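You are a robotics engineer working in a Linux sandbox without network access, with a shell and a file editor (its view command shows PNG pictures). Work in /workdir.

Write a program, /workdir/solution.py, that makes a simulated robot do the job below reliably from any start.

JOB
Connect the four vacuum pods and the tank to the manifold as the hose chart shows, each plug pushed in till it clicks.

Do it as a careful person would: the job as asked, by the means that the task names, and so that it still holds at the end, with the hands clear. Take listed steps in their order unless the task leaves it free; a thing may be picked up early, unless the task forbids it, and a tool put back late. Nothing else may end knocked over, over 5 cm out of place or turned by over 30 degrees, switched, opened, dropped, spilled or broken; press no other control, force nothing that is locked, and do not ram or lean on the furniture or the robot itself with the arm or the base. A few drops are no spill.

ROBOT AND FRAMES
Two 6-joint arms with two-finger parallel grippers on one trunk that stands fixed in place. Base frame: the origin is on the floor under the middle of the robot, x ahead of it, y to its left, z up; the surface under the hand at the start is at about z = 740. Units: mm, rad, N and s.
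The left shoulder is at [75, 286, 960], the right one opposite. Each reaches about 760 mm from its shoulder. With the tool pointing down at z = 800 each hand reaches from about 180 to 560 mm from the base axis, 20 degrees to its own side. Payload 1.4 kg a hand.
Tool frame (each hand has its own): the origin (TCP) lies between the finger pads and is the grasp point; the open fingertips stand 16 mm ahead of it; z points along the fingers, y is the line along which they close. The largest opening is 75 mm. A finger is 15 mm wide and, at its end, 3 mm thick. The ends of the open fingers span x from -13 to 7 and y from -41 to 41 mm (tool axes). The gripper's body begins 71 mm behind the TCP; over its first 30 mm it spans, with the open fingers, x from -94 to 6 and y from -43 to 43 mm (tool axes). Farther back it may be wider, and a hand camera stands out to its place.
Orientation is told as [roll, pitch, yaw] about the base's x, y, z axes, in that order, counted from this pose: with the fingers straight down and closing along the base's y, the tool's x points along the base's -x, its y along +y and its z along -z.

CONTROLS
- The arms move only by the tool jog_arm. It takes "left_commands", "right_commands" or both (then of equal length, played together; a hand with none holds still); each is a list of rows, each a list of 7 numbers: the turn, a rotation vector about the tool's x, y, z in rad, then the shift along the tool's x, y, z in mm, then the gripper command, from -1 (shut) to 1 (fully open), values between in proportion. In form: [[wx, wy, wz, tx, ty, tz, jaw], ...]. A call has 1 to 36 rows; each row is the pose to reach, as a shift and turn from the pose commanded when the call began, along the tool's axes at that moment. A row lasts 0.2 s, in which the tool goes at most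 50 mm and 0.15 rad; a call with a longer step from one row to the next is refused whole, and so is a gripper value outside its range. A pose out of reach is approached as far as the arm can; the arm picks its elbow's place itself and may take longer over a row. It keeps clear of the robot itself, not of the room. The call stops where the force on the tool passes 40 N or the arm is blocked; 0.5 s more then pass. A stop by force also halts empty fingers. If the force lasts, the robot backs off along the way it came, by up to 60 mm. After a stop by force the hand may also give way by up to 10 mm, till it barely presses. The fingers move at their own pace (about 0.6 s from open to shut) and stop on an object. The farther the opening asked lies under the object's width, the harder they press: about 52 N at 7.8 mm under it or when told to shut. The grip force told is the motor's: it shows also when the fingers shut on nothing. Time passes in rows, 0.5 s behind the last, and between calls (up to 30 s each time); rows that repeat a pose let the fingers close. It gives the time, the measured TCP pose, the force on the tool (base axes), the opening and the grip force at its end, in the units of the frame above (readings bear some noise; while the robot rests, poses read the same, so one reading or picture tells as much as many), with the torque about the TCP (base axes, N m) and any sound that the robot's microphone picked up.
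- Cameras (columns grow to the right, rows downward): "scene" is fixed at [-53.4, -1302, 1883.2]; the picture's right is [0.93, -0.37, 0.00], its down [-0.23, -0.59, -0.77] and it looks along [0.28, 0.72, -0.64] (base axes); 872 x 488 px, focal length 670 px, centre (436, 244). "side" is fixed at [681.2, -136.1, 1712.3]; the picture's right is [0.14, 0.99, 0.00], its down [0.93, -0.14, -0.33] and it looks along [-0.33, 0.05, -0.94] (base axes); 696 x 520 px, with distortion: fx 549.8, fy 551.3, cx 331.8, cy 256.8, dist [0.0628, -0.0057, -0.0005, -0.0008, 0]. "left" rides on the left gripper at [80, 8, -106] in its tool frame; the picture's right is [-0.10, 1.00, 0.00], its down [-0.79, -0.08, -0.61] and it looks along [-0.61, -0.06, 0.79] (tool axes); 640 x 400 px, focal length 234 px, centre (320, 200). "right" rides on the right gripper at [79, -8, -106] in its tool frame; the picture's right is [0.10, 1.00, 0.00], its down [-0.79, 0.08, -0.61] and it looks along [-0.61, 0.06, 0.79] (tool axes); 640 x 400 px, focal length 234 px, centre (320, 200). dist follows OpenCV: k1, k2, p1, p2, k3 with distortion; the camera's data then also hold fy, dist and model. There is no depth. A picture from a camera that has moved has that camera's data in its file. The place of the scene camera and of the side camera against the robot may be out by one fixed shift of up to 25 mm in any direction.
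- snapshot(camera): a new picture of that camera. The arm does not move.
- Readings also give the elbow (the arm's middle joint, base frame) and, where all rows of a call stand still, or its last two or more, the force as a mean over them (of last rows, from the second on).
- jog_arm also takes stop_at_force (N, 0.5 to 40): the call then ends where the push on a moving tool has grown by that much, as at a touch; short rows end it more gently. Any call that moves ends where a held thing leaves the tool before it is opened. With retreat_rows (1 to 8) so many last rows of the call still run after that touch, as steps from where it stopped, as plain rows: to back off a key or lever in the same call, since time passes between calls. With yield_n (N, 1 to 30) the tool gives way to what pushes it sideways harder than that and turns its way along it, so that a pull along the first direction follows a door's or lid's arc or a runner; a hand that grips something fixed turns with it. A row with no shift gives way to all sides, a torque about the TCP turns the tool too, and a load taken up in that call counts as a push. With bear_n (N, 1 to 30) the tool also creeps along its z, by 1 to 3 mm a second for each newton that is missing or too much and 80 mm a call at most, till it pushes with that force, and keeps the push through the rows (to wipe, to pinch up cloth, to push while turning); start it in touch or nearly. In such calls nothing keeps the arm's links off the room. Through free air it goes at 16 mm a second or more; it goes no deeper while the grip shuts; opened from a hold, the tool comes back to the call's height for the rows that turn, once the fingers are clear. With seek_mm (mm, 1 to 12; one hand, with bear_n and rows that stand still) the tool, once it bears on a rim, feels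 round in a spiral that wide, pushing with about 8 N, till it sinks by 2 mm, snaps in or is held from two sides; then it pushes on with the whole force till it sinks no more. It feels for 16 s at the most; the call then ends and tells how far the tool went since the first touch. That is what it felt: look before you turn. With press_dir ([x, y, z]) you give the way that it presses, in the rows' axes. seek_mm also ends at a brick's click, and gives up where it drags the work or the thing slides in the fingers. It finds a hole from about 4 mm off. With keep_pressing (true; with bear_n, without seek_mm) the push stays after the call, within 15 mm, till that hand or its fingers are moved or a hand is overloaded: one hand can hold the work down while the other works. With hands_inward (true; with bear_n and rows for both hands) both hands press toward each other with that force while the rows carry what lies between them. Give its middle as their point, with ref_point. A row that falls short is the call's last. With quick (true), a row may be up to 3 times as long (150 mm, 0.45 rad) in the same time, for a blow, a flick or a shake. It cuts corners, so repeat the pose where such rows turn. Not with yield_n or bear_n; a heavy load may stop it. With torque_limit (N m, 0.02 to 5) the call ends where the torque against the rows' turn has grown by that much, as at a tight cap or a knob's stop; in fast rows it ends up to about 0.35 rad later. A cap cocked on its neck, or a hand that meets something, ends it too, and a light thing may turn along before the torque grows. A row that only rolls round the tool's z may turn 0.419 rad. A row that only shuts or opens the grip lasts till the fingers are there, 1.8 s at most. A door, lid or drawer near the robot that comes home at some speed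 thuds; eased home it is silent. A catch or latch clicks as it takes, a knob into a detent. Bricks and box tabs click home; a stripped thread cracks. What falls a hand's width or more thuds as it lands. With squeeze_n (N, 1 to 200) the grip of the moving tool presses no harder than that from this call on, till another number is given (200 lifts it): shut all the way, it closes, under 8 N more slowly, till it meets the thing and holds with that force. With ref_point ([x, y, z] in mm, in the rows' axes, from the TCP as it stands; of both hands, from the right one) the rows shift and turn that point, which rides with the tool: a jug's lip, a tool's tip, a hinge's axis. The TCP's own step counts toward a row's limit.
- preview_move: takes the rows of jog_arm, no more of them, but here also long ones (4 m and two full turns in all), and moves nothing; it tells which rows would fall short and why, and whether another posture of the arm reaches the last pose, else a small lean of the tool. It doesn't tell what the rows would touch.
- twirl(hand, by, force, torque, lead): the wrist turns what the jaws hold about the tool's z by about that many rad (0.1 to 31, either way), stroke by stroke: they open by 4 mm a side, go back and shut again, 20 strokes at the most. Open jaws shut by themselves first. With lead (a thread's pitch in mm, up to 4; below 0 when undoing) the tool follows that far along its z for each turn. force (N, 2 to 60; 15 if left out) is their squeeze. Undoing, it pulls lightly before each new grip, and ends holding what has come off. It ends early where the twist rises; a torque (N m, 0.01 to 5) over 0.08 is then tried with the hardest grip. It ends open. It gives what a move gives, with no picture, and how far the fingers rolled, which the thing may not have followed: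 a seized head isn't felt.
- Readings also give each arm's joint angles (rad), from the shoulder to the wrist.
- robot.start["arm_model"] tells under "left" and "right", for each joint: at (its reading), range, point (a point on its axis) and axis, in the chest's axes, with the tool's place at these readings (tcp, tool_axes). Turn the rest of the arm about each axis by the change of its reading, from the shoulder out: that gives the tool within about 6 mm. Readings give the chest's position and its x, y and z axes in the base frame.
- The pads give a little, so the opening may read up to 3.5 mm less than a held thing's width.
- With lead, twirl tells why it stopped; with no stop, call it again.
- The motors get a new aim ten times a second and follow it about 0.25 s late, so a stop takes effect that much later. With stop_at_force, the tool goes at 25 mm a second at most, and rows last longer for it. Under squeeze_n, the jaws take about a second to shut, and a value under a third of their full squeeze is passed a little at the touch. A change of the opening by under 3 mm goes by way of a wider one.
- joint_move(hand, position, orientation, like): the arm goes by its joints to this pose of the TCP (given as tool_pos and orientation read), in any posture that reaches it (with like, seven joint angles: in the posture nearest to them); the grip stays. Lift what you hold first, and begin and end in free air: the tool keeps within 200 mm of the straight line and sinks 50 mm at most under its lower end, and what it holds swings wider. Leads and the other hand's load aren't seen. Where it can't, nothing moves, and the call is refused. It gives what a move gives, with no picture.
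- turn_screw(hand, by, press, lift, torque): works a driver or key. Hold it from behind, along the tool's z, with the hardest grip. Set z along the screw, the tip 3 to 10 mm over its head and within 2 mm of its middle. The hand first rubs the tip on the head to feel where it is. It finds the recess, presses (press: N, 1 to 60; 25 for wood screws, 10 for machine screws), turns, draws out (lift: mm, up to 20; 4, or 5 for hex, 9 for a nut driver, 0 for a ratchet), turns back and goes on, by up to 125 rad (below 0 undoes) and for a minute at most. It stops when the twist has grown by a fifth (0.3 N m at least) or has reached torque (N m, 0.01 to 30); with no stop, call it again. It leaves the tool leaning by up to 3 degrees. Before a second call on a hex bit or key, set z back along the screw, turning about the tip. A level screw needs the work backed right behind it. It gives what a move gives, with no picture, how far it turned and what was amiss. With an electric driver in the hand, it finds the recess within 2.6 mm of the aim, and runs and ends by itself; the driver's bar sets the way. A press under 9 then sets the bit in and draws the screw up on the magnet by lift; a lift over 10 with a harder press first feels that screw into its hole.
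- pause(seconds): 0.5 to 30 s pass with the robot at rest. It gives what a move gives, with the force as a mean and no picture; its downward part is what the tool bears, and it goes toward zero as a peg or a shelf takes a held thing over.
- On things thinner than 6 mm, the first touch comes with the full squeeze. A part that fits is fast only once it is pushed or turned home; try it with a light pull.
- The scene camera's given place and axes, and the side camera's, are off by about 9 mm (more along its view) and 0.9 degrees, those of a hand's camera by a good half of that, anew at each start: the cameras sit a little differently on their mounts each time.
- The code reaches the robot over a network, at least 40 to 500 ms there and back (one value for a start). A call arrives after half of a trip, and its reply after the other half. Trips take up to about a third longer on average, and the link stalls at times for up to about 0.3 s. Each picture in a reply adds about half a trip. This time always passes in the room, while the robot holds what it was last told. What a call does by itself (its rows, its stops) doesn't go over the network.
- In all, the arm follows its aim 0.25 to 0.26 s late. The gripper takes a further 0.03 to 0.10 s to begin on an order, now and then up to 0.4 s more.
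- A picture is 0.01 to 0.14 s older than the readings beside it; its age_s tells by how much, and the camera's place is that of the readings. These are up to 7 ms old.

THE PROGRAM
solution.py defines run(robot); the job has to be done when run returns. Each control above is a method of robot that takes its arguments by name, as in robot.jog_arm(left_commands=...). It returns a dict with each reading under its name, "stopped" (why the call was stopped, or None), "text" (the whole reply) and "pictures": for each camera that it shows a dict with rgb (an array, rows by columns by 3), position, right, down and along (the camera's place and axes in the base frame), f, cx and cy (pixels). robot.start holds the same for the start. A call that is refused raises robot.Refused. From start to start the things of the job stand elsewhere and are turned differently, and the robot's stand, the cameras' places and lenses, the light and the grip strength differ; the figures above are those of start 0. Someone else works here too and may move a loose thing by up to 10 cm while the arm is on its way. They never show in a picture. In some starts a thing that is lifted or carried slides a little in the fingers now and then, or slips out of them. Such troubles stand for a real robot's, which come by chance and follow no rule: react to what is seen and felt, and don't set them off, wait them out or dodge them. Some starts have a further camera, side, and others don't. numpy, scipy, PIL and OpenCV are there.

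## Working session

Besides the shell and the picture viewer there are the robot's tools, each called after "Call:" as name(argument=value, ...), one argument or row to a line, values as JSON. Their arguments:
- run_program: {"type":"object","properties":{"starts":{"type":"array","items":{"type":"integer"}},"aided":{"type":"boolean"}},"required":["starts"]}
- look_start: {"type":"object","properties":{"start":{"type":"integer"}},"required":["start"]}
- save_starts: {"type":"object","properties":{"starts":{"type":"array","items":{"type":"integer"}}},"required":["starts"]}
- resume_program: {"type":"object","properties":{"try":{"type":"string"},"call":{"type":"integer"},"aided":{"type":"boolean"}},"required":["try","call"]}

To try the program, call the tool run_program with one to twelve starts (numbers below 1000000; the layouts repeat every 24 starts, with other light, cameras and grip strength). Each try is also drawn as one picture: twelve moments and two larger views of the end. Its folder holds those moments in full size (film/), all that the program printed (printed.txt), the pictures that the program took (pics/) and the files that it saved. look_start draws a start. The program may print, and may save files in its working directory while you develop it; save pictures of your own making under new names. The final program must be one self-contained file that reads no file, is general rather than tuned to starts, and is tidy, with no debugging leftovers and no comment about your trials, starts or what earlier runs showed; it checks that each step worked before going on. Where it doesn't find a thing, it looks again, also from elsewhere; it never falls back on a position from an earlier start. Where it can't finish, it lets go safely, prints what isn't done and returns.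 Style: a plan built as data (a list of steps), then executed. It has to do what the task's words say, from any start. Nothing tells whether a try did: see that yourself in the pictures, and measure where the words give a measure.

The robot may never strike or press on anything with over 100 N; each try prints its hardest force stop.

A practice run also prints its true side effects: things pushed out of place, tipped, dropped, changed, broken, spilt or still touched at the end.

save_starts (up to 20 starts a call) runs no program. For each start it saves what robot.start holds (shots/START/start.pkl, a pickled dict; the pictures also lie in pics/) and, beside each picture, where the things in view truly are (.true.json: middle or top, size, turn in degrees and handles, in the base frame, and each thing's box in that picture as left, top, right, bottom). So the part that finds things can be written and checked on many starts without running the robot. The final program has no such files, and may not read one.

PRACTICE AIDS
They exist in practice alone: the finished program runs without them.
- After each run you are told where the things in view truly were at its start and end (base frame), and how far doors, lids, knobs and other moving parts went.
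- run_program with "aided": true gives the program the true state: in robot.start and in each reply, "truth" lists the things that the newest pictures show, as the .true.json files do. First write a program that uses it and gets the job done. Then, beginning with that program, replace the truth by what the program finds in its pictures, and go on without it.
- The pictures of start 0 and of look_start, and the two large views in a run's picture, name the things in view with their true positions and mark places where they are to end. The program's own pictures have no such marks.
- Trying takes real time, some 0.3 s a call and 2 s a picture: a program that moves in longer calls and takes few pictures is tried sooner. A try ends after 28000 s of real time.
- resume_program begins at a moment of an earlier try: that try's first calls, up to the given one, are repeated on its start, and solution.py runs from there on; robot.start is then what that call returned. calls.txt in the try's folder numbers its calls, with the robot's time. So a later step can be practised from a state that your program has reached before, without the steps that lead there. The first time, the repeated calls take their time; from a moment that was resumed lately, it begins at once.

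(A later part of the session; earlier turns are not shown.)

```bash
cd /workdir && cat src/d_map.py src/e_plug.py
```

```text
# ---------------------------------------------------------------- the fixtures and the arms' errors

# The ports from the robot's left to its right, as they stand and as the chart draws them,
# with their places along the row.
PORTS = {"POD 1": 320, "POD 2": 215, "A": 90, "B": 45, "C": 0, "D": -45, "IN": -90,
         "POD 3": -195, "POD 4": -295, "TANK": -395}
MANIFOLD = ("A", "B", "C", "D", "IN")
PORT_HEIGHT = TABLE + 31


class Map:
    """Kalman filter over each arm's errors and the place of the row of ports.

    An arm has 18 states: fixed joint offsets, joint offsets that wander with the posture,
    and the shift and turn of the camera on its mount. The row has three: x, y and yaw.
    """

    BASE = {"right": 0, "left": 18}
    WANDER = 0.004

    def __init__(self):
        arm = [0.03] * 6 + [self.WANDER] * 6 + [3.5, 3.5, 7] + [0.01] * 3
        self.state = np.r_[np.zeros(36), 500, 0, 0]
        self.cov = np.diag(np.square(arm + arm + [80, 200, 0.03]))
        self.last_posture = {}
        self.row_found = False
        self.filled = set()

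    @property
    def open_ports(self):
        return [name for name in PORTS if name not in self.filled]

    @property
    def yaw(self):
        return self.state[38]

    @property
    def inward(self):
        return heading(self.yaw)

    def depth(self, point):
        """How far a point lies beyond the line of the ports."""
        return (point - self.port("C")) @ self.inward

    def port(self, name):
        return self.ports([name])[0]

    def ports(self, names, state=None):
        x, y, yaw = (self.state if state is None else state)[36:]
        return [x, y, PORT_HEIGHT] + np.outer([PORTS[name] for name in names], heading(yaw + np.pi / 2))

    def offsets(self, side):
        base = self.BASE[side]
        return self.state[base:base + 6] + self.state[base + 6:base + 12]

    def moved(self, side, q):
        """Lets the wandering offsets fade by how far the arm went since its last picture."""
        way = np.linalg.norm(q - self.last_posture.get(side, q))
        self.last_posture[side] = q
        keep, part = 0.93 * np.exp(-way / 1.5), np.arange(6) + self.BASE[side] + 6
        self.state[part] *= keep
        self.cov[part] *= keep
        self.cov[:, part] *= keep
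        self.cov[part, part] += (1 - keep ** 2) * self.WANDER ** 2

    def place(self, view, state):
        """Sets the view's pose; returns how the camera's shift and turn depend on the state."""
        arm, base = view.arm, self.BASE[view.arm.side]
        errors = state[base:base + 18]
        view.tool_place, view.tool_axes, jacobian = arm.chain.solve(view.q + errors[:6] + errors[6:12])
        lever = view.tool_axes @ (arm.camera_place + arm.camera_axes @ errors[12:15])
        view.place, view.axes = view.tool_place + lever, view.tool_axes @ turn(errors[15:]) @ arm.camera_axes
        jacobian[:3] += np.cross(jacobian[3:].T, lever).T
        slope = np.zeros((6, len(state)))
        slope[:, base:base + 12] = np.hstack([jacobian, jacobian])
        slope[:3, base + 12:base + 15] = view.tool_axes @ arm.camera_axes
        slope[3:, base + 15:base + 18] = view.tool_axes
        return slope

    @staticmethod
    def pixel_slopes(view, camera_slope, points):
        """How the points' pixels depend on the state through the camera, and on the points."""
        local = (points - view.place) @ view.axes
        by_point = np.array([view.focus / max(z, 1) * np.array([[1, 0, -x / z], [0, 1, -y / z]]) @ view.axes.T
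                             for x, y, z in local])
        by_state = [a @ (np.cross(p - view.place, camera_slope[3:].T).T - camera_slope[:3]) for a, p in zip(by_point, points)]
        return np.array(by_state), by_point

    def predict_ports(self, view, state, names):
        camera_slope = self.place(view, state)
        points = self.ports(names, state)
        slopes, by_point = self.pixel_slopes(view, camera_slope, points)
        slopes[:, :, 36:38] = by_point[:, :, :2]
        slopes[:, :, 38] = np.einsum("kij,kj->ki", by_point, np.cross(UP, points - [*state[36:38], 0]))
        return view.project(points), slopes

    def predict_tips(self, view, state):
        camera_slope = self.place(view, state)
        base = self.BASE[view.arm.side]
        camera_slope[:, base:base + 12] = 0
        return view.project(view.fingertips()), self.pixel_slopes(view, camera_slope, view.fingertips())[0]

    def update(self, predict, pixels, noise, state):
        """Takes in measured pixels, iterating from a first guess of the state."""
        for _ in range(5):
            expected, slopes = predict(state)
            slopes = slopes.reshape(-1, len(state))
            spread = slopes @ self.cov @ slopes.T + np.diag(np.repeat(noise, 2) ** 2)
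            gain = np.linalg.solve(spread, slopes @ self.cov).T
            state = self.state + gain @ ((pixels - expected).ravel() + slopes @ (state - self.state))
        cov = self.cov - gain @ spread @ gain.T
        self.state, self.cov = state, (cov + cov.T) / 2

    def see_fingertips(self, views):
        """Finds how the camera sits against the fingers."""
        self.place(views[-1], self.state)
        tips = find_fingertips(views)
        if tips is not None:
            self.update(lambda state: self.predict_tips(views[-1], state), tips, [0.35, 0.35], self.state)
        return tips is not None

    def match(self, view, state, names, holes, first):
        """Grows one pairing of a port and a hole into the likeliest set of pairings."""
        expected, slopes = self.predict_ports(view, state, names)
        expected = expected + slopes @ (self.state - state)
        slopes = slopes.reshape(-1, len(state))
        cov = slopes @ self.cov @ slopes.T + np.eye(len(slopes)) * (0.8 if self.row_found else 2.0) ** 2
        pairs, total, count = [], 0.0, len(names)
        while True:
            blocks = cov.reshape(count, 2, count, 2)[range(count), :, range(count)] + 1e-6 * np.eye(2)
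            miss = holes - expected[:, None]
            misfit = np.einsum("khi,kij,khj->kh", miss, np.linalg.inv(blocks), miss)
            gain = 8 - 0.5 * np.log(np.abs(np.linalg.det(blocks)))[:, None] - 0.5 * misfit
            gain[misfit > 16] = -np.inf
            for port, hole in pairs:
                gain[port], gain[:, hole] = -np.inf, -np.inf
            port, hole = np.unravel_index(gain.argmax(), gain.shape) if pairs else first
            if gain[port, hole] == -np.inf:
                return total, pairs
            pairs.append((port, hole))
            total += gain[port, hole]
            link = cov[:, 2 * port:2 * port + 2] @ np.linalg.inv(blocks[port])
            expected = expected + (link @ miss[port, hole]).reshape(-1, 2)
            cov = cov - link @ cov[2 * port:2 * port + 2]

    def see(self, view, names):
        """Places a new view, with the help of those named open ports that show; returns their names."""
        self.moved(view.arm.side, view.q)
        self.place(view, self.state)
        view.mask_gripper()
        seen = self.see_ports(view, names) if names else []
        self.place(view, self.state)
        return seen

    def see_ports(self, view, names):
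        face, inward = self.port("C"), self.inward
        holes = find_holes(view, face, inward, (1.0,) if self.row_found else (0.8, 1.0, 1.25))
        if not len(holes):
            return []
        points = view.on_plane(holes, face, UP)
        expected = view.project(self.ports(names))
        guesses = []
        for port, hole in np.ndindex(len(names), len(holes)):
            state = self.state.copy()
            if self.row_found and np.linalg.norm(expected[port] - holes[hole]) > 70:
                continue
            if not self.row_found:
                if not 300 < points[hole, 0] < 750:
                    continue
                state[36:38] += (points[hole] - self.port(names[port]))[:2]
            guesses.append((*self.match(view, state, names, holes, (port, hole)), state))
        guesses.sort(key=lambda guess: -guess[0])
        if not guesses or len(guesses[0][1]) < (1 if self.row_found else 6):
            return []
        score, pairs, state = guesses[0]
        rivals = [other for other, other_pairs, _ in guesses if other_pairs and not set(other_pairs) & set(pairs)]
        if score < max(rivals, default=-1.0) + 3:
            return []
        seen = [names[port] for port, _ in pairs]
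        ranges = np.linalg.norm(self.ports(seen, state) - view.place, axis=1)
        self.update(lambda guess: self.predict_ports(view, guess, seen), holes[[hole for _, hole in pairs]],
                    0.25 + 0.3 * view.focus / ranges, state)
        self.row_found = True
        return seen


# ---------------------------------------------------------------- plugs

PLUG = np.array([13.2, 7.05, 7.05])  # half sizes of a plug's body; its x points along the pin
PIN_TIP = 22.8
FERRULE = 5.4  # radius of the metal cone behind the body
ROUNDING = 2.0
LYING = TABLE + 7.4
HOSE_LEVEL = TABLE + 5
HOSE_LENGTH = 480.0
CORNERS = np.array([(x, y, z) for x in (-1, 1) for y in (-1, 1) for z in (-1, 1)]) * (PLUG - ROUNDING)


class Plug(namedtuple("Plug", "colour place axes fit")):
    """A plug's pose, and the part of its outline that the pictures bear out."""

    @property
    def yaw(self):
        return np.arctan2(self.axes[1, 0], self.axes[0, 0])

    @property
    def tip(self):
        return self.at([PIN_TIP, 0, 0])

    def at(self, offsets):
        return self.place + offsets @ self.axes.T


class Piece(Plug):
    """A short piece of a hose; its x points along the hose toward the end in question."""


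def outline(eye, place, axes):
    """Points along a plug's outline as seen from the eye, and the outward normals there."""
    corners, sight = place + CORNERS @ axes.T, unit(place - eye)
    across = unit(np.cross(sight, [0.3, 0.5, 0.8]))
    local = (corners - eye) @ np.array([across, np.cross(sight, across), sight]).T
    hull = corners[cv2.convexHull((1000 * local[:, :2] / local[:, 2:]).astype(np.float32), returnPoints=False).ravel()]
    points, normals = [], []
    for a, b in zip(hull, np.roll(hull, -1, axis=0)):
        normal = np.cross(unit(a - eye), b - a)
        count = int(np.linalg.norm(normal) / 1.2) + 1
        normal = unit(normal + 1e-9) * np.sign(normal @ (a - place))
        points.append(a + np.outer((np.arange(count) + 0.5) / count, b - a) + ROUNDING * normal)
        normals.append(np.tile(normal, (count, 1)))
    points, normals = np.vstack(points), np.vstack(normals)
    rear = place - PLUG[0] * axes[:, 0]
    behind, aside, above = (eye - rear) @ axes
    if behind > 0:
        return points, normals
    # Seen from behind, the ferrule hides a part of the outline, and its rim takes that part's place.
    ferrule = rear - np.outer([0, 4, 8, 12], axes[:, 0])
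    free = np.linalg.norm(np.cross(points[:, None] - ferrule, sight), axis=2).min(1) > FERRULE + 0.5
    arc = np.arctan2(above, aside) + np.linspace(-1, 1, 10)
    radial = np.c_[0 * arc, np.cos(arc), np.sin(arc)] @ axes.T
    inward = unit(np.cross(np.cross(axes[:, 0], radial), sight))
    return np.vstack([points[free], rear + FERRULE * radial]), np.vstack([normals[free], -inward * np.sign(inward @ axes[:, 0])[:, None]])


def edge_offsets(view, colour, points, normals, span):
    """How far outward the colour's edge lies from each outline point, and whether it shows."""
    steps = np.linspace(-span, span, 25)
    share = view.at(view.share(colour), points[:, None] + normals[:, None] * steps[:, None])
    crossing = (share[:, :-1] >= 0.5) & (share[:, 1:] < 0.5)
    rows = np.arange(len(points))
    nearest = np.argmin(np.where(crossing, np.abs(steps[:-1] + steps[1:]), np.inf), axis=1)
    found = crossing[rows, nearest]
    inner, outer = share[rows, nearest], share[rows, nearest + 1]
    offsets = steps[nearest] + (steps[1] - steps[0]) * (inner - 0.5) / np.where(found, inner - outer, 1)
    return np.where(found, offsets, 0), found, np.isfinite(share[:, 12])


def fit_plug(views, guess, spread, spans=(7, 6, 4, 3, 2.5, 2, 2, 2)):
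    """Fits a plug's outline to the views, as placed for the last of them.

    `spread` tells how far the guess may be out: shift and turn in the guess's own axes.
    Further unknowns are the blur's widening of the outline and a shift of each earlier view.
    """
    weights = np.r_[spread, 0.3, [1.0] * 3 * (len(views) - 1)] ** -2.0
    unknown = np.zeros(len(weights))
    for span in spans:
        place, axes = guess.place + guess.axes @ unknown[:3], guess.axes @ turn(unknown[3:6])
        normal, gradient, agreed, shown = np.diag(weights), -weights * unknown, 0, 0
        for k, view in enumerate(reversed(views)):
            shift = slice(4 + 3 * k, 7 + 3 * k)
            centre = place + (unknown[shift] if k else 0)
            pixel = np.linalg.norm(centre - view.place) / view.focus
            points, normals = outline(view.place, centre, axes)
            offsets, found, visible = edge_offsets(view, guess.colour, points + normals * pixel * unknown[6], normals, span)
            slopes = np.zeros((len(points), len(unknown)))
            slopes[:, :3], slopes[:, 3:6] = normals @ guess.axes, np.cross(points - centre, normals) @ guess.axes
            slopes[:, 6] = pixel
            if k:
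                slopes[:, shift] = normals
            trust = found / (1 + (offsets / (span / 5)) ** 2) / (span / 3 * max(pixel, 0.7)) ** 2
            normal += slopes.T @ (slopes * trust[:, None])
            gradient += slopes.T @ (trust * offsets)
            agreed += np.sum(found & (np.abs(offsets) < max(0.8, 0.8 * pixel)))
            shown += max(visible.sum(), 20)
        unknown += np.linalg.solve(normal, gradient)
    return Plug(guess.colour, guess.place + guess.axes @ unknown[:3], guess.axes @ turn(unknown[3:6]), agreed / shown)


def fit_lying(high, low, plug):
    """Fits a plug to two views. Its hose or another one may hold it a little off the bench."""
    sight = (high.place - plug.place) / (high.place - plug.place)[2]
    fits = [fit_plug([high, low], plug._replace(place=plug.place + height * sight), [10, 10, 4, 0.2, 0.04, 0.2]) for height in (0, 6, 12)]
    return max(fits, key=lambda fit: fit.fit - 0.005 * abs(fit.place[2] - LYING))


def fit_rear(view, held):
    """Shifts a held plug, which shows from behind, so that its ferrule's rim fits the view."""
    arc = np.linspace(0, np.pi, 14)
    rim = np.c_[0 * arc, np.cos(arc), np.sin(arc)]
    pale = np.minimum(view.rgb.min(2), 0.4)
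    spread = np.array([3.0, 0.5, 1.3])
    grid = np.stack(np.meshgrid(*[np.linspace(-1, 1, n) for n in (13, 5, 13)]), -1).reshape(-1, 3) * spread
    best = np.zeros(3)
    for reach, width in ((4.5, 0.9), (1.5, 0.7), (0.6, 0.6), (0.2, 0.6)):
        trials = best + reach * grid
        inner, outer = (view.in_hand(pale, held.at(trials[:, None] + radius * rim - [PLUG[0], 0, 0]))
                        for radius in (FERRULE - width, FERRULE + width))
        steps = np.nan_to_num((inner - outer) / (inner + outer + 0.3)).mean(1)
        score = steps / max(steps.max(), 0.03) - 0.04 * np.log1p((trials / spread) ** 2).sum(1)
        best = trials[score.argmax()]
    return held._replace(place=held.at(best), fit=steps[score.argmax()])


def fit_nose(views, held):
    """Pitches a held plug about its rear end, till its nose is at the first edge beyond its top face."""
    rear, eye = held.at([-PLUG[0], 0, 0]), views[-1].eye
    over = unit(np.cross(unit((held.place - eye) @ held.axes) * [1, 0, 1], [0, 1, 0]))
    nose = np.outer(np.linspace(-4, 4, 7), [0, 1, 0]) + (PLUG - ROUNDING) * [1, 0, 1] + ROUNDING * over + [PLUG[0], 0, 0]
    over = held.axes @ over
    pitches = np.radians(np.arange(-25, 25, 0.25))
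    turns = held.axes @ Rotation.from_rotvec(np.outer(-pitches, [0, 1, 0])).as_matrix()
    lines = rear + nose @ turns.transpose(0, 2, 1)
    top = (unit(lines[:, 3] - eye) - unit(held.at(PLUG * [-1, 0, 1]) - eye)) @ over > 0.0165
    pitches, turns, lines = pitches[top], turns[top], lines[top]
    before, beyond = (np.array([view.in_hand(view.rgb, lines + side * 0.7 * over) for view in views]) for side in (-1, 1))
    changes = np.median((beyond - before) / (np.linalg.norm(beyond + before, axis=-1, keepdims=True) + 0.5), axis=2)
    shading = np.clip(np.median(changes[:, :16], axis=1, keepdims=True), -0.025, 0.025)
    steps = np.sqrt(np.mean(np.sum((changes - shading) ** 2, axis=2), axis=0))
    earlier = np.r_[np.zeros(12), np.maximum.accumulate(steps)[:-12]]
    best = np.argmax(np.log(steps + 0.02) - 1.5 * np.log(np.maximum(earlier, 0.025)) - 0.4 * np.log1p((pitches / 0.06) ** 2))
    return Plug(held.colour, rear + PLUG[0] * turns[best, :, 0], turns[best], min(held.fit, steps[best]))


def fit_held(views, held):
    """The pose, in the tool's frame, of the plug between the fingers, from the views since it last slid."""
    fits = [fit_rear(view, held) for view in views]
    sights = [unit(fit.at([-PLUG[0], 0, 0]) - views[-1].eye) for fit in fits]
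    same = [k for k, sight in enumerate(sights) if np.linalg.norm(sight - sights[-1]) < 0.003]
    rear = fits[-1]._replace(place=np.mean([fits[k].place for k in same], axis=0))
    return fit_nose([views[k] for k in same], rear)._replace(fit=rear.fit)


def hose_shows(views, colour, points, yaws):
    """How well a hose through each point, running at its yaw, fits the views: 1 at best."""
    sides = np.stack([-np.sin(yaws), np.cos(yaws), 0 * yaws], -1)[..., None, :] * np.array([-8.5, -2, 0, 2, 8.5])[:, None]
    ridges = [view.at(view.ink(colour), points[..., None, :] + sides) @ [-0.5, 0.3, 0.4, 0.3, -0.5] for view in views]
    ridge = np.maximum(np.nan_to_num(np.fmax.reduce(ridges), nan=0.03), 0)
    return ridge / (ridge + 0.08)


def follow_hose(views, plug, length, step=8.0):
    """The likeliest course of a plug's hose as rows of x, y, z, yaw and how well it shows."""
    bends = np.array([-0.22, -0.08, 0, 0.08, 0.22])
    start = plug.place - (PLUG[0] + 7) * plug.axes[:, 0]
    paths, scores = np.r_[start[:2], HOSE_LEVEL, plug.yaw + np.pi, 0][None, None], np.zeros(1)
    for _ in range(int(length / step)):
        yaws, scores = (paths[:, -1, 3:4] + bends).ravel(), (scores[:, None] - 3 * bends ** 2).ravel()
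        paths = np.repeat(paths, len(bends), axis=0)
        ends = paths[:, -1, :3] + step * np.c_[np.cos(yaws), np.sin(yaws), 0 * yaws]
        shows = hose_shows(views, plug.colour, ends, yaws)
        order = np.argsort(-scores - shows)
        best = order[np.sort(np.unique(np.c_[ends[order] // 3, yaws[order] // 0.2], axis=0, return_index=True)[1])[:150]]
        paths, scores = np.concatenate([paths, np.c_[ends, yaws, shows][:, None]], axis=1)[best], (scores + shows)[best]
    return paths[0, 1:]


def find_hose(view, piece):
    """The piece of hose that lies nearest to where one was expected, or None."""
    aside, yaws = (grid.ravel() for grid in np.meshgrid(np.arange(-40.0, 41), piece.yaw + np.linspace(-0.5, 0.5, 11)))
    middles = np.r_[piece.place[:2], HOSE_LEVEL] + np.outer(aside, piece.axes[:, 1])
    points = middles[:, None] + np.c_[np.cos(yaws), np.sin(yaws), 0 * yaws][:, None] * np.linspace(-16, 16, 7)[:, None]
    shows = hose_shows([view], piece.colour, points, np.repeat(yaws[:, None], 7, axis=1)).mean(1)
    best = np.argmax(shows - 0.005 * np.abs(aside))
    return Piece(piece.colour, middles[best], euler(0, 0, yaws[best]), shows[best]) if shows[best] > 0.4 else None


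def edge_steps(view, colour, place, axes):
    """By how much the colour falls off across the outline of a plug lying so, point by point."""
    points, normals = outline(view.place, place, axes)
    return np.nan_to_num(view.at(view.ink(colour), points - 2.5 * normals) - view.at(view.ink(colour), points + 2.5 * normals))


def spot_plugs(view, colour, wanted):
    """The plugs of a colour that lie on the bench, at places for which `wanted` holds."""
    solid = (view.share(colour) > 0.5) & (view.blind == 0)
    crossing = np.max([view.ink(other) for other in HUES if other != colour], axis=0) > 0.1
    solid = solid | crossing & cv2.morphologyEx(solid.astype(np.uint8), cv2.MORPH_CLOSE, np.ones((9, 9)))
    depth = cv2.distanceTransform(solid, cv2.DIST_L2, 5)
    rows, columns = np.nonzero((depth == cv2.dilate(depth, np.ones((7, 7)))) & (depth > 2.4))
    places = view.on_plane(np.c_[columns, rows].astype(float), LYING * UP, UP)
    radii = depth[rows, columns] * ((places - view.place) @ view.axes[:, 2]) / view.focus
    tried, plugs = [], []
    for k in np.argsort(-depth[rows, columns]):
        place = places[k]
        if not 5.3 < radii[k] < 17 or np.linalg.norm(place - view.place) > 520 or not wanted(place):
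            continue
        if any(np.linalg.norm(place - other) < 16 for other in tried):
            continue
        tried.append(place)
        axes = max((euler(0, 0, yaw) for yaw in np.arange(12) * np.pi / 12), key=lambda axes: edge_steps(view, colour, place, axes).mean())
        plug = fit_plug([view], Plug(colour, place, axes, 0), [30, 30, 2, 0.25, 0.1, 1])
        if plug.fit < 0.5 or np.percentile(edge_steps(view, colour, plug.place, plug.axes), 45) < 0.14:
            continue
        ends = [plug, plug._replace(axes=plug.axes @ euler(0, 0, np.pi))]
        hoses = [follow_hose([view], end, 40)[:, 4].mean() for end in ends]
        if max(hoses) > 0.25 and abs(hoses[0] - hoses[1]) > 0.12:
            plugs.append(ends[np.argmax(hoses)])
    return plugs


def clutter(views, plug):
    """The part of the fingers' room on and beside a plug that other hoses take up."""
    room = np.array([[(x, y, 12 if abs(y) < 8 else 4) for y in range(-18, 19, 2)] for x in range(-14, 9, 2)])
    points = np.r_[plug.place[:2], TABLE] + room @ euler(0, 0, plug.yaw).T
    others = [np.fmin.reduce([view.at(view.share(colour), points) for view in views]) for colour in COLOURS if colour != plug.colour]
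    return np.mean(np.nan_to_num(np.max(others, axis=0)) > 0.6)
```

```bash
cd /workdir && cat src/f_chart.py src/g_body.py src/h_grasp.py src/i_bench.py
```

```text
# ---------------------------------------------------------------- the hose chart


def read_chart(view):
    """Counts the readings of the chart: the colours of the ten lines, in the order of PORTS.

    A cut just under the drawn fixtures crosses every line once, so all cuts are tried.
    """
    readings = Counter()
    height, width = view.value.shape
    for slope in np.arange(-24, 25, 1.5):
        rgb = cv2.warpAffine(view.rgb, cv2.getRotationMatrix2D((width / 2, height / 4), slope, 1), (width, height * 2 // 3))
        rgb = cv2.blur(rgb, (1, 2))
        paper = cv2.morphologyEx(rgb, cv2.MORPH_CLOSE, np.ones((1, 9)))
        tint = rgb / np.maximum(paper, 0.05)
        ink = 1 - tint.min(2)
        lines = (ink == cv2.dilate(ink, np.ones((1, 5)))) & (ink > 0.13) & (paper.min(2) > 0.5)
        for row in np.nonzero(lines.sum(1) >= len(PORTS))[0]:
            columns = np.nonzero(lines[row])[0][::-1]
            tints = sum(tint[row, np.clip(columns + k, 0, width - 1)] for k in (-1, 0, 1)) / 3
            hue, saturation, value = cv2.cvtColor(tints[None], cv2.COLOR_RGB2HSV)[0].T
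            nearest = np.abs((hue[:, None] - [*HUES.values()] + 180) % 360 - 180).argmin(1)
            colours = np.where(saturation * value < 0.5 * (1 - value), COLOURS.index("black"), nearest)
            for first in range(len(columns) - len(PORTS) + 1):
                found, gaps = colours[first:first + len(PORTS)], -np.diff(columns[first:first + len(PORTS)])
                inner, outer = found[2:7], np.r_[found[:2], found[7:]]
                if len(set(inner)) == len(set(outer)) == len(COLOURS) and gaps[2:6].max() < np.r_[gaps[:2], gaps[6:]].min():
                    readings[tuple(COLOURS[k] for k in found)] += 1
    return readings
# ---------------------------------------------------------------- moving and looking

# A pose is [x, y, z, yaw, tilt, roll] of the TCP, where it truly is according to the map.


def pose_at(place, yaw=0.0, tilt=0.0, roll=0.0):
    return np.r_[place, yaw, tilt, roll]


def shifted(pose, by):
    return pose + np.r_[by, 0, 0, 0]


class Body:
    """Both arms, steered by the map's corrections to their readings."""

    def __init__(self, robot):
        self.robot, self.map = robot, Map()
        self.arms = [Arm(robot.start, side) for side in SIDES]
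        self.heard = ""

    def take(self, reply):
        self.heard += str(reply.get("heard") or "")
        for arm in self.arms:
            arm.read(reply)

    def pose(self, arm):
        place, axes = arm.chain.pose(arm.q + self.map.offsets(arm.side))
        return pose_at(place, *tool_angles(axes))

    def play(self, aims, holds=0):
        """Sends each arm through its aims; False if the robot stopped on the way."""
        aims = {arm: arm.in_steps(own) for arm, own in aims.items()}
        count = max(map(len, aims.values())) + holds
        for first in range(0, count, 36):
            reply = self.robot.jog_arm(**{
                f"{arm.side}_commands": arm.rows([own[min(k, len(own) - 1)] for k in range(first, min(first + 36, count))])
                for arm, own in aims.items()})
            self.take(reply)
            if reply["stopped"] or "out of reach" in reply["text"]:
                log("STOPPED", reply["stopped"] or [(k, v) for k, v in reply.items() if "out of reach" in k], [self.pose(arm) for arm in aims])  #D
                for arm in aims:
                    if reply["stopped"] or f"{arm.side} hand out of reach" in reply["text"]:
                        arm.aim, arm.slack = arm.q, np.zeros(6)
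                return False
        return True

    def course(self, arm, waypoints, pace):
        """Joint readings along straight lines through the poses, slowing down at the end."""
        offsets = self.map.offsets(arm.side)
        poses = np.array([self.pose(arm), *waypoints])
        legs = np.diff(poses, axis=0)
        marks = np.r_[0, np.cumsum(np.maximum(np.linalg.norm(legs[:, :3], axis=1) / pace,
                                              np.linalg.norm(legs[:, 3:], axis=1) / 0.12) + 1e-6)]
        times = marks[-1] - np.r_[np.arange(0.4, marks[-1] - 0.2)[::-1], 0]
        postures = [arm.q + offsets]
        for time in times:
            pose = np.array([np.interp(time, marks, column) for column in poses.T])
            postures.append(arm.chain.angles(pose[:3], tool_axes(*pose[3:]), postures[-1])[0])
        return [q - offsets for q in postures[1:]]

    def travel(self, routes, pace=40.0, holds=2):
        """Takes each arm through its poses; True if all have got to the last one."""
        for arm in routes:
            if np.abs(arm.aim - arm.q).max() > 0.04: log("resync", arm.side, 1000 * (arm.aim - arm.q))  #D
            arm.aim = arm.q + np.clip(arm.aim - arm.q, -SAG, SAG)
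        moved = self.play({arm: arm.lead(self.course(arm, route, pace)) for arm, route in routes.items()}, holds)
        if max(np.linalg.norm(self.miss(arm, route[-1])) for arm, route in routes.items()) > 12: log("MISS", [(arm.side, route[-1], self.miss(arm, route[-1])) for arm, route in routes.items()])  #D
        return moved and all(np.linalg.norm(self.miss(arm, route[-1])) < 25 for arm, route in routes.items())

    def go(self, arm, *waypoints, pace=25.0, holds=1):
        return self.travel({arm: waypoints}, pace, holds)

    def miss(self, arm, pose):
        return (self.pose(arm) - pose)[:3]

    def grip(self, arm, opening):
        arm.opening = opening
        self.play({arm: [arm.aim]})
        return arm.gap

    def snapshot(self, arm):
        return View(self.robot.snapshot(camera=arm.side)["pictures"][arm.side], arm)

    def look(self, arm, ports=()):
        view = self.snapshot(arm)
        view.ports = self.map.see(view, list(ports))
        keep_view(view, self)  #D
        return view
# ---------------------------------------------------------------- ways to take a plug

AHEAD = 12.0  # a held plug's middle lies this far before the TCP
LEAN = np.radians(35)
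TANK_LEAN = np.radians(42)  # keeps the fingers' roots off the tank
FIXTURES = [(PORTS[name], half_width, height) for name, half_width, height in (
    ("POD 1", 36, 60), ("POD 2", 36, 60), ("C", 114, 60), ("POD 3", 36, 60), ("POD 4", 36, 60), ("TANK", 38, 145))]
CHEST = (160, 470, 850)  # the hand is kept out of this corner of the robot
CAMERA_BOX = np.array([(x, y, z) for x in (-30, 0, 30) for y in (-22, 22) for z in (0, -21, -42)], float)
HOVER = 80 * UP


def holding(place, axes, tilt):
    """The pose of a hand that holds a plug lying so, with the fingertips just clear of the bench."""
    above = FINGERTIP[0] * np.sin(tilt) + FINGERTIP[2] * np.cos(tilt) - PLUG[2] + 1
    return pose_at(place + axes @ [-AHEAD, 0, above], *tool_angles(axes @ tool_axes(0, tilt)))


def hand_points(arm, pose, opening):
    levels = (FINGER + [0, opening / 2, 0]).reshape(-1, 4, 3)
    finger = np.vstack([np.linspace(a, b, 5).reshape(-1, 3) for a, b in zip(levels, levels[1:])])
    points = np.vstack([finger, finger * [1, -1, 1], PALM, arm.camera_place + CAMERA_BOX @ arm.camera_axes.T])
    return pose[:3] + points @ tool_axes(*pose[3:]).T


def clearance(row, points):
    """How far the points keep from the robot, the fixtures, the plugs in them and what stands behind."""
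    local = (points - row.port("C")) @ euler(0, 0, row.yaw) + (PORT_HEIGHT - TABLE) * UP
    boxes = [((40, y, height / 2), (40, half_width, height / 2)) for y, half_width, height in FIXTURES]
    boxes += [((-25, PORTS[name], PORT_HEIGHT - TABLE), (25, 8, 8)) for name in row.filled]
    boxes += [((330, 0, 140), (200, 900, 140))]
    middles, halves = np.array(boxes).transpose(1, 0, 2)
    return min((np.abs(local[:, None] - middles) - halves).max(2).min(), (np.abs(points) - CHEST).max(1).min())


class Grasp(namedtuple("Grasp", "arm tilt skew roll backward")):
    """How an arm takes a plug. Where skew or roll differ from zero, the fingers turn the plug."""

    @property
    def opening(self):
        return 28 + 20 * abs(self.skew)

    @property
    def cost(self):
        return 5 * abs(self.skew) + 8 * abs(self.roll)

    def pose(self, plug):
        pose = holding(plug.place, euler(self.roll, 0, plug.yaw + self.skew + np.pi * self.backward), self.tilt)
        return shifted(pose, 8 * abs(self.roll) * UP)

    def suits(self, row, plug, margin):
        pose = self.pose(plug)
        return (clearance(row, hand_points(self.arm, pose, self.opening)) > margin
                and self.arm.chain.reaches(pose) and self.arm.chain.reaches(shifted(pose, HOVER)))


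def lean_for(port):
    return TANK_LEAN if port == "TANK" else LEAN


def plugging_grasps(arms, row, port):
    """The grasps with which a plug can go into the port, the plainest and nearest first."""
    place, axes = row.port(port), euler(0, 0, row.yaw)
    poses = [holding(place + axes @ offset, axes, lean_for(port)) for offset in ([-80, 0, 40], [-65, 0, 0], [5, 0, 0])]
    able = [arm for arm in arms if all(arm.chain.reaches(pose) for pose in poses)]
    grasps = [Grasp(arm, lean_for(port), skew, roll, False)
              for arm in able for skew in (0, 0.2, -0.2, 0.42, -0.42) for roll in (0, 0.3, -0.3)]
    return sorted(grasps, key=lambda grasp: (grasp.cost, -SIDES[grasp.arm.side] * place[1]))


def moving_grasps(arms, near):
    """The grasps with which a plug or a piece of hose can be laid elsewhere."""
    return [Grasp(arm, tilt, 0, roll, backward) for roll in (0, 0.3, -0.3) for tilt in (0.15, 0.5) for backward in (False, True)
            for arm in sorted(arms, key=lambda arm: -SIDES[arm.side] * near[1])]


def find_grasp(row, grasps, plug, margin=4.0):
    return next((grasp for grasp in grasps if grasp.suits(row, plug, margin)), None)
# ---------------------------------------------------------------- what lies on the bench

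Step = namedtuple("Step", "colour port other_port")
# What to do next for a step: take the thing in one of the grasps, and plug it in or lay it at `spot`.
Move = namedtuple("Move", "cost step thing grasps spot")

BEND_RADIUS = 180.0  # of a hose that runs from one port to another


def outward(step):
    """Whether the step's port is the left (1) or the right (-1) one of its hose."""
    return np.sign(PORTS[step.port] - PORTS[step.other_port])


def seated_plug(row, colour, port):
    return Plug(colour, row.port(port) - (PLUG[0] + 1.5) * row.inward, euler(0, 0, row.yaw), 1)


def loose_plugs(row, view, colour, near=None):
    """The plugs of a colour that the view shows lying on the bench."""
    seats = np.reshape([seated_plug(row, colour, port).place for port in row.filled], (-1, 3))

    def wanted(place):
        in_port = (np.linalg.norm(np.cross(seats - view.place, unit(place - view.place)), axis=1) < 14).any()
        return place[0] > 150 and row.depth(place) < 60 and not in_port and (near is None or np.linalg.norm(place - near) < 60)

    return spot_plugs(view, colour, wanted)


class Bench:
    """The loose plugs that some views show, and the moves that they allow."""

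    def __init__(self, row, grasps, arms, failures):
        self.row, self.grasps, self.arms, self.failures = row, grasps, arms, failures
        self.views, self.plugs = [], {colour: [] for colour in COLOURS}

    def add(self, view, colours):
        self.views.append(view)
        for colour in colours:
            found = sorted(self.plugs[colour] + loose_plugs(self.row, view, colour), key=lambda plug: -plug.fit)
            self.plugs[colour] = [plug for k, plug in enumerate(found)
                                  if all(np.linalg.norm(plug.place - other.place) > 50 for other in found[:k])]

    def ends(self, step):
        """The plug that belongs in the step's port and the hose's other plug; None for one not seen."""
        plugs = self.plugs[step.colour][:2]
        if step.other_port in self.row.filled:
            return (plugs + [None])[0], seated_plug(self.row, step.colour, step.other_port)
        if len(plugs) == 1:
            return (plugs[0], None) if outward(step) * np.sin(plugs[0].yaw) > 0 else (None, plugs[0])
        return sorted(plugs, key=lambda plug: -outward(step) * plug.place[1]) or (None, None)

    def slack_cost(self, step, place):
        """A plug brought near to a loose other end pushes the hose about, perhaps off the bench."""
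        other = self.ends(step)[1]
        if step.other_port in self.row.filled:
            return 0.0
        if not other:
            return 5.0
        return max(0, 450 - np.linalg.norm(other.place - place)) / 30 * (1 + max(0, 340 - other.place[0]) / 30)

    def distance(self, colour):
        """How far a hose lies from the row."""
        return np.mean([-self.row.depth(plug.place) for plug in self.plugs[colour][:2]] or 150)

    def trouble(self, thing):
        """The cost of what may hinder the fingers at a thing: other hoses, and whatever did so before."""
        failed = sum(other.colour == thing.colour and np.linalg.norm(other.place - thing.place) < 25 for other in self.failures)
        beside = [np.cross(self.row.inward, thing.place - self.row.port(port))[2] for port in self.row.filled]
        under_hose = -self.row.depth(thing.place) < 130 and min(np.abs(beside), default=np.inf) < 25
        return 40 * clutter(self.views, thing) + 3.5 * failed + 5 * under_hose

    def plugging(self, step):
        """The move that takes the step's plug straight to its port, if there is one."""
        plug = self.ends(step)[0]
        grasp = plug and find_grasp(self.row, self.grasps[step.port], plug)
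        if not grasp:
            return None
        cost = grasp.cost + self.trouble(plug) + self.slack_cost(step, self.row.port(step.port))
        return Move(cost, step, plug, [other for other in self.grasps[step.port] if other.arm is grasp.arm], None)

    def holds(self, step):
        """The plug and pieces of its hose, each with its distance from the plug along the hose."""
        plug, other = self.ends(step)
        if plug:
            path = follow_hose(self.views, plug, 200)
            ways, yaws = 28 + 8.0 * np.arange(len(path)), path[:, 3] + np.pi
        elif other:
            path = follow_hose(self.views, other, HOSE_LENGTH)
            path = path[:np.cumsum(path[:, 4] - 0.3).argmax() + 1]
            ways, yaws = HOSE_LENGTH + 12 - 8.0 * np.arange(len(path)), path[:, 3]
        else:
            return []
        pieces = [(ways[k], Piece(step.colour, path[k, :3], euler(0, 0, yaws[k]), 1)) for k in range(2, len(path) - 2, 2)
                  if path[k - 2:k + 3, 4].mean() > 0.45 and ways[k] < 380]
        return ([(0, plug)] if plug else []) + pieces

    def spots(self, step):
        """Clear places from which the step's plug can be taken to its port, the best first."""
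        side, (_, other) = outward(step), self.ends(step)
        anchored, port = step.other_port in self.row.filled, self.row.port(step.port)
        spots = []
        for back, aside, yaw in product((85, 115, 150, 190), range(-120, 151, 30), (0.5, 0.9)):
            place = np.r_[(port + euler(0, 0, self.row.yaw) @ [-back, side * aside, 0])[:2], LYING]
            if anchored and np.linalg.norm(place - other.place) > 400:
                continue
            sprung = [Plug(step.colour, place, euler(0, 0, side * (yaw + spring)), 1) for spring in (0, 0.55)]
            cost = 0.6 * self.trouble(sprung[1]) + abs(aside) / 100 + abs(back - 130) / 100 + self.slack_cost(step, place) / 2
            spots.append((cost, sprung))
        plain = [grasp for grasp in self.grasps[step.port] if grasp.cost < 1.5]
        usable = (sprung[0] for _, sprung in sorted(spots, key=lambda spot: spot[0])
                  if all(find_grasp(self.row, plain, plug, margin=15) for plug in sprung))
        return list(islice(usable, 4))

    def moving(self, step):
        """The move that lays the step's plug at a better place, if there is one."""
        holds = sorted(((way / 60 + self.trouble(thing), way, thing) for way, thing in self.holds(step)), key=lambda hold: hold[0])
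        spots = self.spots(step) if holds else []
        for (cost, way, thing), spot in product(holds, spots):
            bend = outward(step) * way / BEND_RADIUS
            chord = 2 * BEND_RADIUS * np.sin(abs(bend) / 2) * heading(spot.yaw + bend / 2)
            laid = spot._replace(place=spot.place - chord + 3 * UP, axes=euler(0, 0, spot.yaw + bend))
            for grasp in moving_grasps(self.arms, thing.place):
                if grasp.suits(self.row, thing, 6) and grasp._replace(roll=0).suits(self.row, laid, 6):
                    grasps = [grasp._replace(roll=roll) for roll in (0, 0.3, -0.3)]
                    return Move(4 + cost + self.slack_cost(step, spot.place), step, thing, grasps, laid)
        return None
```

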